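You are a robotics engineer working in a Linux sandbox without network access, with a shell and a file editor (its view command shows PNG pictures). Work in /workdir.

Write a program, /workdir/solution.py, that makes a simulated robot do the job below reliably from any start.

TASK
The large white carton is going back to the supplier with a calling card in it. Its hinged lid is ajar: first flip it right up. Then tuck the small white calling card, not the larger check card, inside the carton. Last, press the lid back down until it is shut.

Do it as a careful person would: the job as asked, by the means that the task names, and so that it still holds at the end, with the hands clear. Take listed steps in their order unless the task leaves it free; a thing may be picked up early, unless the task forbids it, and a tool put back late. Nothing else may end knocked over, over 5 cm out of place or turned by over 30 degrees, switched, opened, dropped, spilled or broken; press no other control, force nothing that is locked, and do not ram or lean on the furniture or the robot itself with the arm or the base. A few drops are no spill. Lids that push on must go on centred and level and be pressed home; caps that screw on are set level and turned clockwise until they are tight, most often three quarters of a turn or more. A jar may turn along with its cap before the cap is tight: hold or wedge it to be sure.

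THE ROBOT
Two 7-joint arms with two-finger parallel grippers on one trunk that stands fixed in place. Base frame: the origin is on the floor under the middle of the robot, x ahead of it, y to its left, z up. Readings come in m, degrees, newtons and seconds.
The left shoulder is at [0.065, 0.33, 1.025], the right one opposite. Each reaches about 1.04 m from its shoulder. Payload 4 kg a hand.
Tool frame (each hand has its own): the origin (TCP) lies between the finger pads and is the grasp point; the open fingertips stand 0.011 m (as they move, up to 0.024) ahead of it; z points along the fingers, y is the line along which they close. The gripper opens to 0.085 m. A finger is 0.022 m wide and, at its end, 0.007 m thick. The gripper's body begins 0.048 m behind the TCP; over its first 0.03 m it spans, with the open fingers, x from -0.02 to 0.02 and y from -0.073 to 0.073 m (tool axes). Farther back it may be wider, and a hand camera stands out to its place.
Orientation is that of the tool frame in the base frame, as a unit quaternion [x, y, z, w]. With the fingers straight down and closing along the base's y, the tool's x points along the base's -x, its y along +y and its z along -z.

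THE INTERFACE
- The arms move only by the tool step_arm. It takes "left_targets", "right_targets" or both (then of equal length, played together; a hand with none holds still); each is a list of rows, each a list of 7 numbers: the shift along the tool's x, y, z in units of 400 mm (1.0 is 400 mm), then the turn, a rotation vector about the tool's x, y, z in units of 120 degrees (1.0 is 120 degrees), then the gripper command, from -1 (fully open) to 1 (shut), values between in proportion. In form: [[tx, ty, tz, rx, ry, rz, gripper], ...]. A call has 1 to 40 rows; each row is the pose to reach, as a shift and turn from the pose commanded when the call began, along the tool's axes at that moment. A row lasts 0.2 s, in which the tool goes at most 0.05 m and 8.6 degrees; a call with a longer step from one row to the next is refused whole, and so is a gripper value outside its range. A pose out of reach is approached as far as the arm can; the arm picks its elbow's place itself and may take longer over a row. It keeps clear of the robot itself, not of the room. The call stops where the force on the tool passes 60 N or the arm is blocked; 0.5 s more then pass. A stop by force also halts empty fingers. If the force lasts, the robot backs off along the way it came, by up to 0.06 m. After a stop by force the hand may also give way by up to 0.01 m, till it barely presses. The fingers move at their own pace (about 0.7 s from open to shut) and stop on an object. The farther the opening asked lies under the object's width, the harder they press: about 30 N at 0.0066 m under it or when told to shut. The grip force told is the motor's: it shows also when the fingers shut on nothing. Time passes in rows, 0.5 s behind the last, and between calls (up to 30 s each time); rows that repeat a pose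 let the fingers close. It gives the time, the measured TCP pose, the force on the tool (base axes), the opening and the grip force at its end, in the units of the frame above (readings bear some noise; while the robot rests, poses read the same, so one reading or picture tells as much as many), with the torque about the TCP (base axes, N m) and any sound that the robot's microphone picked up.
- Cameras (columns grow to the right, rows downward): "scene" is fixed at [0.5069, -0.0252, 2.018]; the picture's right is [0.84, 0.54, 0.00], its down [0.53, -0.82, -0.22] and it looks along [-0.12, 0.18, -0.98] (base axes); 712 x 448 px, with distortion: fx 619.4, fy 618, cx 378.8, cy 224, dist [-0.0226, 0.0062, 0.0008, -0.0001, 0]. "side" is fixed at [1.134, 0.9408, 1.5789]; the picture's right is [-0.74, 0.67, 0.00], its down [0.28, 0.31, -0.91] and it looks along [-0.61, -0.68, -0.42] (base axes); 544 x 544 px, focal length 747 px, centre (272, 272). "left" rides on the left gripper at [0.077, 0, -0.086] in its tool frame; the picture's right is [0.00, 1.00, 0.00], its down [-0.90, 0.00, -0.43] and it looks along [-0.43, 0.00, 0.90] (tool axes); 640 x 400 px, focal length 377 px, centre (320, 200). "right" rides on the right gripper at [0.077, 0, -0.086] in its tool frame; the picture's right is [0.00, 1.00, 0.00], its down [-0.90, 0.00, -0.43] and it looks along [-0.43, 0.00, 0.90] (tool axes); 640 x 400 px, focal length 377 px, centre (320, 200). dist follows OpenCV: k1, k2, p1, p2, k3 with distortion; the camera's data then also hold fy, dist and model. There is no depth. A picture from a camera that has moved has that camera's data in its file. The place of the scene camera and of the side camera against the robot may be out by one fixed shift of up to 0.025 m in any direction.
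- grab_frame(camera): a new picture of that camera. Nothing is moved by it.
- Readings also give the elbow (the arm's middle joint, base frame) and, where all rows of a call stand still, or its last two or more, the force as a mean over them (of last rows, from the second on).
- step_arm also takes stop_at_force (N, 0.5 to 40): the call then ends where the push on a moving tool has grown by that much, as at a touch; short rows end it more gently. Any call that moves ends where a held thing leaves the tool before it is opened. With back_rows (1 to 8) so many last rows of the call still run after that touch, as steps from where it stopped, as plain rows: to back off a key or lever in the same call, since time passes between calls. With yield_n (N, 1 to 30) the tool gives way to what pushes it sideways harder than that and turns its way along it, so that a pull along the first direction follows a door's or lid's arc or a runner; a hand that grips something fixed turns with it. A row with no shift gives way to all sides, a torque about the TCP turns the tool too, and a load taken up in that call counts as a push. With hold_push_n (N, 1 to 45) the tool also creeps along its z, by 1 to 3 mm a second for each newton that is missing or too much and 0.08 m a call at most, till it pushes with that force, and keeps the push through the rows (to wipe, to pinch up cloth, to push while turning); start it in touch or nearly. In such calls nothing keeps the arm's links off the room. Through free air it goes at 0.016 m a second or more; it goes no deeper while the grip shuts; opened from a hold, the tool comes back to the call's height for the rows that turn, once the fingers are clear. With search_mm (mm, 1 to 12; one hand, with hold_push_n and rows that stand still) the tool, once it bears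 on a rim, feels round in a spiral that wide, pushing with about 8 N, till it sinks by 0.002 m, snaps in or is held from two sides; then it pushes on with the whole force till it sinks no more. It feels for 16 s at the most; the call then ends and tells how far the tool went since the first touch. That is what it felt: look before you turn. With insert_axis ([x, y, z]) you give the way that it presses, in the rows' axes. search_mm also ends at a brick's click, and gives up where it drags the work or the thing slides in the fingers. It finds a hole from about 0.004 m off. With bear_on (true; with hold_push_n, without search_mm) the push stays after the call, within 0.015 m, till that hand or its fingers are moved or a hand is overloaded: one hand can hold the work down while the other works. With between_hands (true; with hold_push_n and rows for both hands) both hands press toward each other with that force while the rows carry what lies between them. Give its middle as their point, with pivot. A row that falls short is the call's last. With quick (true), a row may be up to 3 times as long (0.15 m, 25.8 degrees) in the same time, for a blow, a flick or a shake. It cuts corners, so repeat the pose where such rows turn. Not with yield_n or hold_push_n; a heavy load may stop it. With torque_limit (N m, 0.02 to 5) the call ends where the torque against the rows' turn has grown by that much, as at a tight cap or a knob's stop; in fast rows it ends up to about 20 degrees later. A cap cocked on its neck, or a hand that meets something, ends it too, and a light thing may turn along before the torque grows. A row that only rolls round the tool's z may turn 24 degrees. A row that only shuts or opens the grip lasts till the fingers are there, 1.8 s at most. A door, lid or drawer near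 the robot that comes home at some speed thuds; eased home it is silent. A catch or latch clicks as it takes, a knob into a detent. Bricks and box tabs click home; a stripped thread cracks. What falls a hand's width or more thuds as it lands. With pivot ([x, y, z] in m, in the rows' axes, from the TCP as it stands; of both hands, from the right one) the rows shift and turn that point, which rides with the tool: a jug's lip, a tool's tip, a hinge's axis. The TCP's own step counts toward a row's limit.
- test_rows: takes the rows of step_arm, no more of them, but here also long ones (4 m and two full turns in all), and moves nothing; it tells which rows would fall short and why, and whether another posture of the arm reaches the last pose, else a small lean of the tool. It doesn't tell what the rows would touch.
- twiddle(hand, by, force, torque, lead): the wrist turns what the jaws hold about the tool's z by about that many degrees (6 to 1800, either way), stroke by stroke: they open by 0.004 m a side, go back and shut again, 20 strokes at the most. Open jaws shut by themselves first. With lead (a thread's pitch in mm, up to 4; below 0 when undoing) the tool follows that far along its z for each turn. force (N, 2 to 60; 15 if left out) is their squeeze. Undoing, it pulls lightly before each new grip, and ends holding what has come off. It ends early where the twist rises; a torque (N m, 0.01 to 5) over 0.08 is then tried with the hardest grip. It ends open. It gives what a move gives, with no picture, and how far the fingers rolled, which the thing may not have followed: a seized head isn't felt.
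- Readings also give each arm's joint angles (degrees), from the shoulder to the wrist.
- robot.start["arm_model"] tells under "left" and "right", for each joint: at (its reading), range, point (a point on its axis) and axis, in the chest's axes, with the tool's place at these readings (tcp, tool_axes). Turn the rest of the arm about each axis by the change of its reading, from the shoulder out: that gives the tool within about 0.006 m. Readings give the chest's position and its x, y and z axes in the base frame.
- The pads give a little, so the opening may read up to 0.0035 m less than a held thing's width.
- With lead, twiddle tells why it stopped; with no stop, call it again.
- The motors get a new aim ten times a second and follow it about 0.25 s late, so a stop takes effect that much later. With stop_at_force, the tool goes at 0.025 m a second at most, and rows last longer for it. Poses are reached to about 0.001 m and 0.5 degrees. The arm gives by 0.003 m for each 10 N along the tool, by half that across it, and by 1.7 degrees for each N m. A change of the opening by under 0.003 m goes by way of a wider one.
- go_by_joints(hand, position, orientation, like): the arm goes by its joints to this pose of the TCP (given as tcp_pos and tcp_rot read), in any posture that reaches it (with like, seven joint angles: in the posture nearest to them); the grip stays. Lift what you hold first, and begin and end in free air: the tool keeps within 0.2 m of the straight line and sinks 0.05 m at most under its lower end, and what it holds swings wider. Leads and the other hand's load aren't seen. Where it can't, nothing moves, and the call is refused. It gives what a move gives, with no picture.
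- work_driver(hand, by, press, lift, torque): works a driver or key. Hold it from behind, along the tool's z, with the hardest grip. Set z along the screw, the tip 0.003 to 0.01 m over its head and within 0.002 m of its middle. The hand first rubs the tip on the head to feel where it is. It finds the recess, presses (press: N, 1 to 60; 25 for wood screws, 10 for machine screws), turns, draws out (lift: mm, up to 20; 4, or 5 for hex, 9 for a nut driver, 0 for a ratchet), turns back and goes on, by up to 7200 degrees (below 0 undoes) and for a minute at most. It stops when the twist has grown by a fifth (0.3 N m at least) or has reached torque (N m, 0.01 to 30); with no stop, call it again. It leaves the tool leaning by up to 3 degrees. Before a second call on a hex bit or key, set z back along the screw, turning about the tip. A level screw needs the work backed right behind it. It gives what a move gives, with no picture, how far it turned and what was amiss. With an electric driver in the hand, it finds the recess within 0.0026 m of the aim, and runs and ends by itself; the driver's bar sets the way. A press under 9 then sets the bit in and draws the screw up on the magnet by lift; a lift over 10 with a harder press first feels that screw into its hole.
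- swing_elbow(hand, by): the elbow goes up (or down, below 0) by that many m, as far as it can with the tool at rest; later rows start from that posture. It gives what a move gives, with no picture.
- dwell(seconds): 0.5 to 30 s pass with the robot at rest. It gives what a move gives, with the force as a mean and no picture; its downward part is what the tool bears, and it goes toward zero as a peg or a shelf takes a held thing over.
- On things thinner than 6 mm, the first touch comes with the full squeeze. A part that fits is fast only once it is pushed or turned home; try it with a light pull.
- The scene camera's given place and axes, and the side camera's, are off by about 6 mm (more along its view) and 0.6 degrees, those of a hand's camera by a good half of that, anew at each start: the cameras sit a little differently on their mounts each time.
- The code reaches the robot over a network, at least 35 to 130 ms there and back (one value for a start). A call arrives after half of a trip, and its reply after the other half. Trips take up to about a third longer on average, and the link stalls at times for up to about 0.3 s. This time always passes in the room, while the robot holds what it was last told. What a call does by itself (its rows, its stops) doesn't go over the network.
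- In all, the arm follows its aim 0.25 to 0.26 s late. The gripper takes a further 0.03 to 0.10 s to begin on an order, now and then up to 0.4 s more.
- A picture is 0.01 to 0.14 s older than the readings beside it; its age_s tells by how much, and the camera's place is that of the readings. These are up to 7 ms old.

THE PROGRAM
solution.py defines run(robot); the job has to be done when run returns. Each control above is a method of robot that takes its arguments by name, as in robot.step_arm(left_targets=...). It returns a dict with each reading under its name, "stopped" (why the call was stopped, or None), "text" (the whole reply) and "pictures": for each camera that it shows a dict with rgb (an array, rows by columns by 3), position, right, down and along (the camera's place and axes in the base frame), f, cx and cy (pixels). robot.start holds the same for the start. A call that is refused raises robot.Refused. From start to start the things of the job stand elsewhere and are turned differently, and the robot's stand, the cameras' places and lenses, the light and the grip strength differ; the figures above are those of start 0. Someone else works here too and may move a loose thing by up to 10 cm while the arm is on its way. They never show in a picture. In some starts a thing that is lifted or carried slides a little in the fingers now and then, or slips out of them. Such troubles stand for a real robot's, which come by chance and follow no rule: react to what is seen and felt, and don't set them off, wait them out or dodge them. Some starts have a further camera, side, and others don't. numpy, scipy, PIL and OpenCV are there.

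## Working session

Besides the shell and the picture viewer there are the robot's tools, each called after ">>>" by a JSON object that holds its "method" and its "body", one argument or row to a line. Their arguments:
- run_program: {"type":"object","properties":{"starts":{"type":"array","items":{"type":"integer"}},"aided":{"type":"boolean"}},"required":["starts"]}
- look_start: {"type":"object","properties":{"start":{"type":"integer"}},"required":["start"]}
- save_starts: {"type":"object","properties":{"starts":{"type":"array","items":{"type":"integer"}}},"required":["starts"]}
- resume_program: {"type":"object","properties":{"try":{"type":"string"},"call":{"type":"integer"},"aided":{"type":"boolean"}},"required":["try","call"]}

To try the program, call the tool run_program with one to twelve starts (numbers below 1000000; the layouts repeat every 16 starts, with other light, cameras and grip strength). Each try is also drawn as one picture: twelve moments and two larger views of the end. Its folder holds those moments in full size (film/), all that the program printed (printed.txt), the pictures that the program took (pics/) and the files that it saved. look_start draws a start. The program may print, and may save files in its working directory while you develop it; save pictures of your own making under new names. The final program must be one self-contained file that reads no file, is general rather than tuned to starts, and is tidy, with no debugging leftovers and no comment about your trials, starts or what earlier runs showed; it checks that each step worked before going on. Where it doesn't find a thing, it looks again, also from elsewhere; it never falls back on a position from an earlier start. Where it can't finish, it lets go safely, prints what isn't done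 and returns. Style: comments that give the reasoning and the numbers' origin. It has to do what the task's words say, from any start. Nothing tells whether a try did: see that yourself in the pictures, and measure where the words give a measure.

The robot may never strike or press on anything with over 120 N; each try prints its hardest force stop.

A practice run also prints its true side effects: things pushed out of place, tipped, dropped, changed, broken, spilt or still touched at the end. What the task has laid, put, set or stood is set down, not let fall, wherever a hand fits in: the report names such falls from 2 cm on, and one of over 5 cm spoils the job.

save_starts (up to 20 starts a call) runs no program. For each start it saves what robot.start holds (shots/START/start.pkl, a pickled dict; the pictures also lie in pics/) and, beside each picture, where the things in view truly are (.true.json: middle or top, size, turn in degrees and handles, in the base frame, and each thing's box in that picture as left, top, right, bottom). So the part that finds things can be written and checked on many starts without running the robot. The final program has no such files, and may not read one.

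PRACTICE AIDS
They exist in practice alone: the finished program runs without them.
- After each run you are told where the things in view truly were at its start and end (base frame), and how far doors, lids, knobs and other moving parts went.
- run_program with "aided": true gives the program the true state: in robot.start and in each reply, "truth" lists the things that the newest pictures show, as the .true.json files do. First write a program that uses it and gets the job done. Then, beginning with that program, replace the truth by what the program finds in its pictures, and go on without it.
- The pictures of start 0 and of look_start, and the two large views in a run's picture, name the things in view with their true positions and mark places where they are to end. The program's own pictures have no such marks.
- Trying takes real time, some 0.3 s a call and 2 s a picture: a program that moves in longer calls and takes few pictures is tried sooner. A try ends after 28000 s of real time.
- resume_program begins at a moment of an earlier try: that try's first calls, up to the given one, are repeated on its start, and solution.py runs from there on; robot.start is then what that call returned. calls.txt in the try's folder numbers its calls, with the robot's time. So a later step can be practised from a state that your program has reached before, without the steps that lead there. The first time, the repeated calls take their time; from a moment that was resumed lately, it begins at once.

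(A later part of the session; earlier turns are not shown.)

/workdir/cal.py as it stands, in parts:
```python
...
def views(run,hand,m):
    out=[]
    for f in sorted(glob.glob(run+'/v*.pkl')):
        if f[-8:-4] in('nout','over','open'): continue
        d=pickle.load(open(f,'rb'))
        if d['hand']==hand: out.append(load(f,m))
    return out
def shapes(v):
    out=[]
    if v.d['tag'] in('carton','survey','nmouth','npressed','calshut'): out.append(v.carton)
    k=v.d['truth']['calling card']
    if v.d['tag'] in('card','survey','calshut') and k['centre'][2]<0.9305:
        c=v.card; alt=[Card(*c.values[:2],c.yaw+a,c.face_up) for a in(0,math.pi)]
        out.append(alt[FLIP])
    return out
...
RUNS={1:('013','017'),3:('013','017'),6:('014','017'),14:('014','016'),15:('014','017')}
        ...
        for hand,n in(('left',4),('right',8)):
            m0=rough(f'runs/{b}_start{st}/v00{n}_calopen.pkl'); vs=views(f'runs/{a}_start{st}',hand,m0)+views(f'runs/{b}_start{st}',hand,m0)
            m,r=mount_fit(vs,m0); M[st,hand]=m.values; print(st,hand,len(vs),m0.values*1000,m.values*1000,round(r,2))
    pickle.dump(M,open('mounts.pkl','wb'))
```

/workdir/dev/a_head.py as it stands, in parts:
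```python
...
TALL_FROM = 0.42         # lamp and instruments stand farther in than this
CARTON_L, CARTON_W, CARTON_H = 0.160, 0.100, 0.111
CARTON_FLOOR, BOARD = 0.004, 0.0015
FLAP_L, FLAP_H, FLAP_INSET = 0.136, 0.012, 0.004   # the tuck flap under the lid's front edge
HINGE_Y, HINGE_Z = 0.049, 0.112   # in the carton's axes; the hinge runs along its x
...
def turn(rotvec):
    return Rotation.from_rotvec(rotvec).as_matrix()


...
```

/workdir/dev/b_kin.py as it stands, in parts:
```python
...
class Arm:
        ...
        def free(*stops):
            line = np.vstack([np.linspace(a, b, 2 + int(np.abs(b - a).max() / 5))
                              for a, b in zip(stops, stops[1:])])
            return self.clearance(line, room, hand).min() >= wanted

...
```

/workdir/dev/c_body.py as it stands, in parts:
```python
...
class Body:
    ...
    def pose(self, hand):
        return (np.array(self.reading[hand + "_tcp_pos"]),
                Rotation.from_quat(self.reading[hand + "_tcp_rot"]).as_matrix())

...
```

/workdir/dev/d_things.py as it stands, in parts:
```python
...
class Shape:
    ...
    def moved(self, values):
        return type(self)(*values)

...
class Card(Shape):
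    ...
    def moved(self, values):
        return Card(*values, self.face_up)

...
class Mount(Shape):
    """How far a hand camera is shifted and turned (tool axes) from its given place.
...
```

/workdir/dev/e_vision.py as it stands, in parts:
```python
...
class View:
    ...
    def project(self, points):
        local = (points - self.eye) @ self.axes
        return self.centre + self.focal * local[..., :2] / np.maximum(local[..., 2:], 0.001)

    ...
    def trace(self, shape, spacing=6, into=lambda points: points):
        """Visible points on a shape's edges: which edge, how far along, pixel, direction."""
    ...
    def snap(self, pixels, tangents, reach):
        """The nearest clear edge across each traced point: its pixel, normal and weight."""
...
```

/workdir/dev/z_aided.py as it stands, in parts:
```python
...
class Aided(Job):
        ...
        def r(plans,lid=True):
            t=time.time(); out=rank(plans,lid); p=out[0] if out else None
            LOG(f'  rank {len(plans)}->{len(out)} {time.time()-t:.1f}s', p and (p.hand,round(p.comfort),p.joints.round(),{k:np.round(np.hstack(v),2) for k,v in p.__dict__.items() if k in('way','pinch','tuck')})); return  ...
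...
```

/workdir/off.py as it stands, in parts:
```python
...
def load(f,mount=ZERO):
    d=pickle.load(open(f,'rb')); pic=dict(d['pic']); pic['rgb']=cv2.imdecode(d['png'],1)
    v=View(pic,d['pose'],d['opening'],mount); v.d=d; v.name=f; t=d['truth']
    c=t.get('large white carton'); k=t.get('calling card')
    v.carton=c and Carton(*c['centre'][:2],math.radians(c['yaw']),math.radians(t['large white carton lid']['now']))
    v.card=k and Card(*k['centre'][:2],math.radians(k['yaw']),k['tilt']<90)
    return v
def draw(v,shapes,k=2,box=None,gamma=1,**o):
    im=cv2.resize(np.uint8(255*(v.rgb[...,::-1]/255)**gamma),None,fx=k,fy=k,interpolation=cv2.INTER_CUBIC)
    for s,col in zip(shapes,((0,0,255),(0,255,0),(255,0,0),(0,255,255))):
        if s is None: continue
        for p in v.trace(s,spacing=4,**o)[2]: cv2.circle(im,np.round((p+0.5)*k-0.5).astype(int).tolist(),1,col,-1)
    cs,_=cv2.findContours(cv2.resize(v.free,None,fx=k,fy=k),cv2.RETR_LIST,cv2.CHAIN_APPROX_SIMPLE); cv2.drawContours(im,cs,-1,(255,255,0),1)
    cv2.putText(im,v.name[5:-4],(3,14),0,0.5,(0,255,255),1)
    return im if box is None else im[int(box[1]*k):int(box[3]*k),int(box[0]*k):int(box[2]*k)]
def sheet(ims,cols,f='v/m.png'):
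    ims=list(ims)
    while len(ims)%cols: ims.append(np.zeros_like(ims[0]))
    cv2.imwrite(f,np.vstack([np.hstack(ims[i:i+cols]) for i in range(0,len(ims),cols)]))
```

View /workdir/v/m.png

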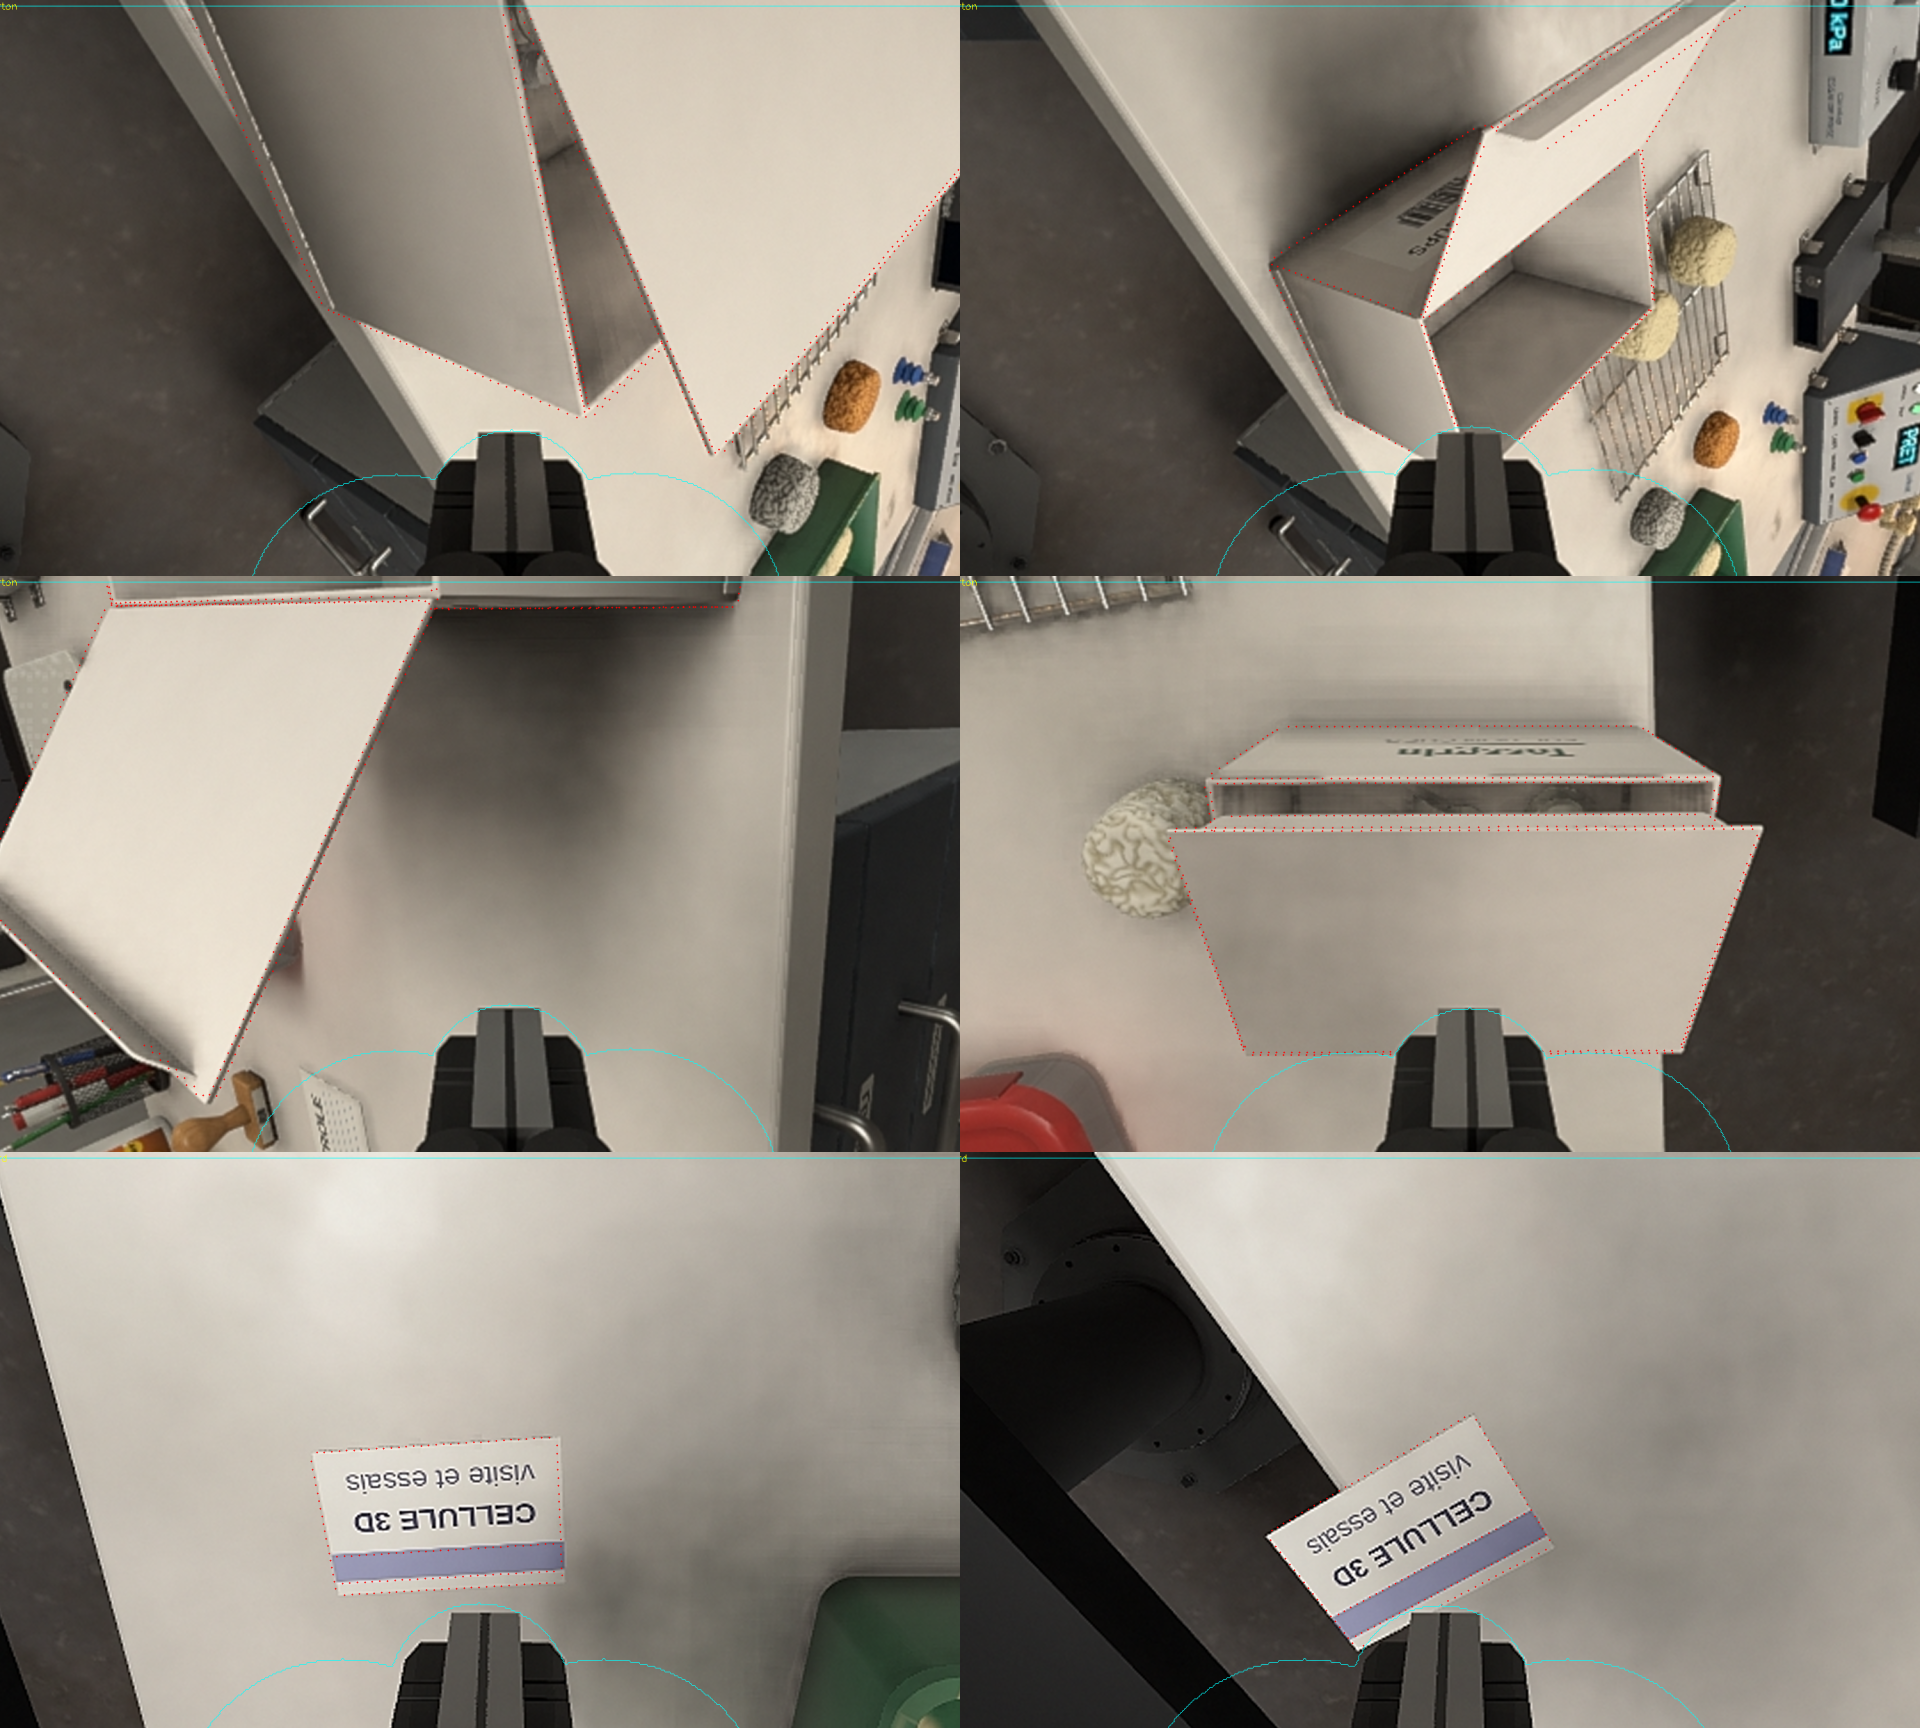

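```bash
cd /workdir && cat > ba.py <<'E'
from cal import *
import scipy.sparse as sp
M=pickle.load(open('mounts.pkl','rb'))
names=['CARTON_L','CARTON_W','CARTON_H','BOARD','HINGE_Y','HINGE_Z','FLAP_L','FLAP_H','FLAP_INSET','CARD_L','CARD_W','S0','S1','xt','xb','yi','ym','yo','zt','zb','zt2']
g0=np.array([.16,.1,.111,.0015,.049,.112,.136,.010,.004,.06,.04,.0085,.0165,.0095,-.011,.0425,.0435,.0490,.011,-.0265,.011])
def setg(g):
    for n,x in zip(names[:11],g): setattr(S,n,x)
    S.STRIPE=tuple(g[11:13]); Pad.g=g[13:]
class Pad(Shape):
    def __init__(s,pose): s.pose=pose
    def edges(s):
        x,xb,yi,ym,yo,zt,zb,zt2=s.g
        one=[[[x,ym,zt],[x,yo,zt]],[[x,yo,zt],[x,yo,zb]],[[x,ym,zt],[x,ym,zb]],[[x,ym,zb],[x,yo,zb]],[[x-.002,yi,zt2],[.003+xb,yi,zt2]],[[xb,yi,zt-.003],[xb,yi,zb+.002]]]
        return s.pose[0]+np.vstack([one,np.array(one)*[1,-1,1]])@s.pose[1].T
x0=list(g0); sig=[.002]*len(g0); sig[names.index('FLAP_L')]=1e-5; items=[]; groups={}
for st,(a,b) in RUNS.items():
    for hand,n in(('left',4),('right',8)):
        mi=len(x0); x0+=list(M[st,hand]); sig+=[.02]*6; groups[st,hand]=mi; m=Mount(*M[st,hand])
        for v in views(f'runs/{a}_start{st}',hand,m)+views(f'runs/{b}_start{st}',hand,m):
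            for s in shapes(v):
                key=(st,tuple(s.values))
                if key not in groups:
                    groups[key]=len(x0); x0+=list(s.values); sig+=[.0003,.0003,.005,.001][:len(s.values)]
                items.append((v,mi,s,groups[key]))
        v=load(f'runs/{b}_start{st}/v00{n}_calopen.pkl',m); items.append((v,mi,Pad(v.pose),None))
x0=np.array(x0); sig=np.array(sig); x=x0.copy()
def cur(it,x):
    v,mi,s,gi=it; v.eye=v.given[0]+v.pose[1]@x[mi:mi+3]; v.axes=turn(v.pose[1]@x[mi+3:mi+6])@v.given[1]
    return s if gi is None else s.moved(x[gi:gi+len(s.values)])
for reach in (8,6,4,3,2,2):
    setg(x[:len(g0)]); ms=[]
    for it in items:
        v=it[0]; s=cur(it,x)
        if it[3] is None: v.free[3:-3,3:-3]=1
        i,sh,px,tg=v.trace(s,spacing=3 if it[3] is None else 8)
        if len(i): ms.append((it,i,sh,*v.snap(px,tg,reach)))
    def one(m,x):
        it,i,sh,T,N,W=m; e=cur(it,x).edges(); return ((it[0].project(e[i,0]*(1-sh)+e[i,1]*sh)-T)*N).sum(1)
    for k in range(2):
        H=np.diag(1/sig**2); b=(x0-x)/sig**2; allr=[]
        for m in ms:
            it=m[0]; setg(x[:len(g0)]); r=one(m,x); cols=list(range(it[1],it[1]+6))+(list(range(13,21)) if it[3] is None else list(range(it[3],it[3]+len(it[2].values)))+(list(range(9)) if len(it[2].values)==4 else list(range(9,13))))
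            J=[]
            for c in cols:
                y=x.copy(); y[c]+=1e-5; setg(y[:len(g0)]); J.append((one(m,y)-r)/1e-5)
            J=np.array(J).T; w=m[5]**4/(1+(r/(reach/3))**2)*0.5
            H[np.ix_(cols,cols)]+=J.T@(J*w[:,None]); b[cols]-=J.T@(w*r); allr.append(r[m[5]>0.6])
        x=x+np.linalg.solve(H,b)
    print(reach,np.median(np.abs(np.concatenate(allr))).round(2),flush=True)
print({n:round(1000*a,2) for n,a in zip(names,x)})
for k in M: M[k]=x[groups[k]:groups[k]+6]; print(k,M[k]*1000)
print(np.mean(list(M.values()),0)*1000,np.std(list(M.values()),0)*1000)
pickle.dump(M,open('mounts.pkl','wb'))
E
time python ba.py && python ba.py
```

```text
8 0.72
6 0.64
4 0.56
3 0.49
2 0.45
2 0.43
{'CARTON_L': np.float64(160.05), 'CARTON_W': np.float64(99.06), 'CARTON_H': np.float64(111.53), 'BOARD': np.float64(0.33), 'HINGE_Y': np.float64(48.69), 'HINGE_Z': np.float64(112.35), 'FLAP_L': np.float64(136.0), 'FLAP_H': np.float64(10.01), 'FLAP_INSET': np.float64(1.24), 'CARD_L': np.float64(60.02), 'CARD_W': np.float64(40.08), 'S0': np.float64(7.88), 'S1': np.float64(15.93), 'xt': np.float64(10.17), 'xb': np.float64(-11.59), 'yi': np.float64(43.01), 'ym': np.float64(44.6), 'yo': np.float64(49.88), 'zt': np.float64(8.9), 'zb': np.float64(-26.29), 'zt2': np.float64(11.78)}
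(1, 'left') [-1.621  4.715  8.742  3.343 -0.667 12.726]
(1, 'right') [ 5.777 -0.531 -3.496  1.742  3.733 -5.669]
(3, 'left') [-3.506 -3.997  2.993 -5.129  2.982  0.493]
(3, 'right') [ 5.282 -1.502  0.584  3.235  4.758 -5.292]
(6, 'left') [ 2.368 -3.648 -3.865 -4.672  0.117  2.258]
(6, 'right') [-3.53   0.258  5.125 -9.958 -2.589 -5.065]
(14, 'left') [-0.302 -2.887 -8.224 -3.916 -4.653 -1.731]
(14, 'right') [-1.64   2.728  3.5    1.93  -3.938  3.094]
(15, 'left') [ 2.575 -3.555 -6.798 -5.127 -1.797  0.313]
(15, 'right') [-4.653 -0.181  8.119  3.03   5.297 -0.486]
[ 0.075 -0.86   0.668 -1.552  0.324  0.064] [3.539 2.742 5.716 4.499 3.465 5.157]
8 0.71
6 0.6
4 0.53
3 0.49
2 0.46
2 0.44
{'CARTON_L': np.float64(160.06), 'CARTON_W': np.float64(98.99), 'CARTON_H': np.float64(111.54), 'BOARD': np.float64(0.38), 'HINGE_Y': np.float64(48.68), 'HINGE_Z': np.float64(112.37), 'FLAP_L': np.float64(136.0), 'FLAP_H': np.float64(10.07), 'FLAP_INSET': np.float64(1.26), 'CARD_L': np.float64(60.08), 'CARD_W': np.float64(40.14), 'S0': np.float64(7.84), 'S1': np.float64(15.91), 'xt': np.float64(9.41), 'xb': np.float64(-12.6), 'yi': np.float64(43.73), 'ym': np.float64(43.84), 'yo': np.float64(50.74), 'zt': np.float64(10.37), 'zb': np.float64(-26.05), 'zt2': np.float64(13.47)}
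(1, 'left') [-2.247  3.785  9.55   0.862 -0.637 12.552]
(1, 'right') [ 6.374 -0.529 -3.473  2.215  1.73  -5.993]
(3, 'left') [-3.093 -4.115  3.01  -5.314  1.777 -0.039]
(3, 'right') [ 5.884 -1.579  0.583  2.672  2.896 -5.487]
(6, 'left') [ 2.81  -3.695 -4.066 -4.767 -1.162  2.161]
(6, 'right') [-3.067  0.34   5.229 -9.73  -4.509 -4.509]
(14, 'left') [ 0.101 -2.956 -8.278 -4.154 -5.669 -1.824]
(14, 'right') [-0.889  3.06   3.948  1.579 -8.086  5.985]
(15, 'left') [ 2.359 -3.19  -6.604 -3.356 -2.026 -1.012]
(15, 'right') [-5.511 -1.071  7.317  0.767  8.593 -1.018]
[ 0.272 -0.995  0.722 -1.922 -0.709  0.082] [3.784 2.595 5.767 3.912 4.551 5.383]
real	0m7.855s
user	0m7.566s
sys	0m0.467s
```

```bash
cd /workdir && cat >> ba.py <<'E'
if len(sys.argv)>1:
    setg(x[:len(g0)]); ims=[]
    for it in items:
        if it[3] is None:
            s=cur(it,x); v=it[0]; p=v.project(s.edges()[0,0]); q=v.project(s.edges()[6,0])
            ims.append(np.hstack([draw(v,[None,s],k=4,gamma=0.55,box=(u-75,int(p[1])-10,u+75,int(p[1])+100)) for u in (int(q[0])-30,int(p[0])+30)]))
    sheet([cv2.resize(i,(960,352),interpolation=cv2.INTER_AREA) for i in ims[:8]],2)
E
python ba.py 1 | tail -12 | head -1
```

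```text
{'CARTON_L': np.float64(160.06), 'CARTON_W': np.float64(99.07), 'CARTON_H': np.float64(111.51), 'BOARD': np.float64(0.38), 'HINGE_Y': np.float64(48.69), 'HINGE_Z': np.float64(112.36), 'FLAP_L': np.float64(136.0), 'FLAP_H': np.float64(10.12), 'FLAP_INSET': np.float64(1.3), 'CARD_L': np.float64(60.07), 'CARD_W': np.float64(40.13), 'S0': np.float64(7.83), 'S1': np.float64(15.9), 'xt': np.float64(9.15), 'xb': np.float64(-12.86), 'yi': np.float64(43.85), 'ym': np.float64(44.01), 'yo': np.float64(50.93), 'zt': np.float64(10.74), 'zb': np.float64(-25.98), 'zt2': np.float64(13.77)}
```

View /workdir/v/m.png

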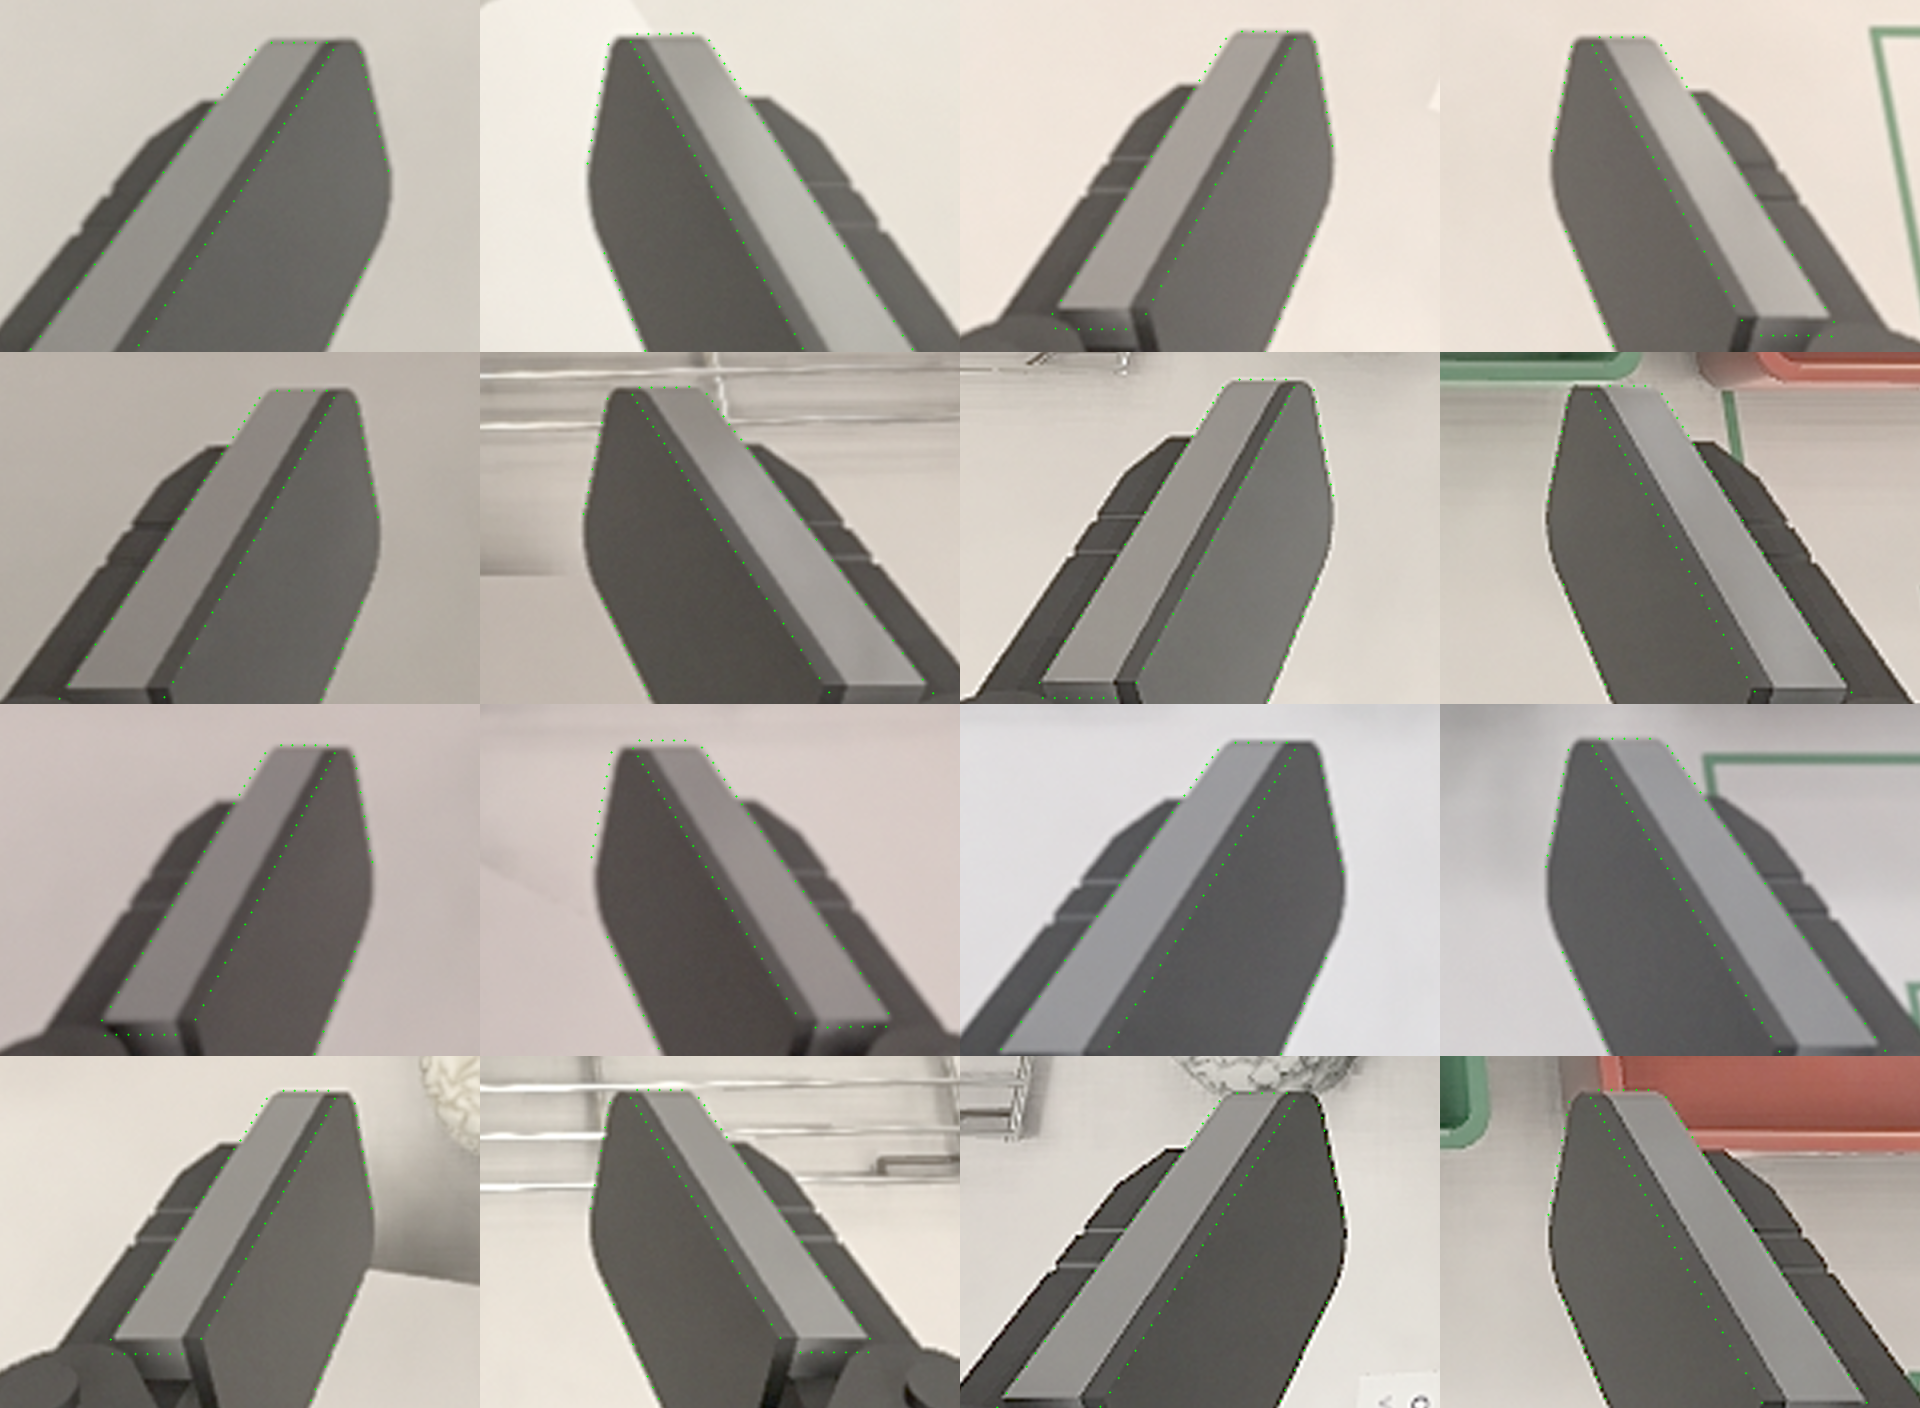

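```bash
cd /workdir && python - <<'E'
s=open('ba.py').read()
s=s.replace("g0=np.array([.16,.1,.111,.0015,.049,.112,.136,.010,.004,.06,.04,.0085,.0165,.0095,-.011,.0425,.0435,.0490,.011,-.0265,.011])","g0=np.array([.16,.1,.111,.001,.049,.112,.136,.010,.002,.06,.04,.008,.016,.011,-.011,.0427,.0442,.0495,.0095,-.0245,.011])")
s=s.replace("one=[[[x,ym,zt],[x,yo,zt]],[[x,yo,zt],[x,yo,zb]],[[x,ym,zt],[x,ym,zb]]","one=[[[.0098,yi,zt],[.0098,yo,zt]],[[x,yo,.007],[x,yo,zb]],[[x,ym,.007],[x,ym,zb]]").replace("[[x-.002,yi,zt2],[.003+xb,yi,zt2]],[[xb,yi,zt-.003]","[[x-.004,yi,zt2],[.004+xb,yi,zt2]],[[xb,yi,.007]")
s=s.replace("sig[names.index('FLAP_L')]=1e-5;","sig[6]=sig[13]=sig[15]=1e-6;").replace("round(1000*a,2)","round(float(1000*a),2)")
open('ba.py','w').write(s)
E
python ba.py >/dev/null; python ba.py 1
```

```text
8 0.62
6 0.55
4 0.51
3 0.48
2 0.45
2 0.44
{'CARTON_L': 159.91, 'CARTON_W': 99.17, 'CARTON_H': 111.4, 'BOARD': 0.23, 'HINGE_Y': 48.8, 'HINGE_Z': 112.25, 'FLAP_L': 136.0, 'FLAP_H': 10.22, 'FLAP_INSET': 1.28, 'CARD_L': 60.04, 'CARD_W': 40.12, 'S0': 7.84, 'S1': 15.9, 'xt': 11.0, 'xb': -10.59, 'yi': 42.7, 'ym': 44.23, 'yo': 49.46, 'zt': 9.8, 'zb': -25.9, 'zt2': 11.28}
(1, 'left') [-2.431  3.628  9.226  0.57   1.287 12.193]
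(1, 'right') [ 6.074 -0.532 -3.368  1.943  2.916 -5.892]
(3, 'left') [-3.151 -3.954  2.941 -4.774  2.225  0.517]
(3, 'right') [ 5.518 -1.551  0.618  3.062  4.347 -5.805]
(6, 'left') [ 2.601 -3.782 -3.647 -4.979  0.038  1.058]
(6, 'right') [-3.12   0.248  5.202 -9.864 -4.071 -5.193]
(14, 'left') [ 0.029 -2.841 -7.736 -3.964 -5.812 -1.605]
(14, 'right') [-1.047  2.87   4.251  1.476 -8.055  5.119]
(15, 'left') [ 1.59  -3.083 -6.714 -2.359  0.213 -3.461]
(15, 'right') [-5.578 -1.231  7.118  0.252  9.718 -2.493]
[ 0.048 -1.023  0.789 -1.864  0.281 -0.556] [3.666 2.504 5.597 3.836 4.929 5.379]
```

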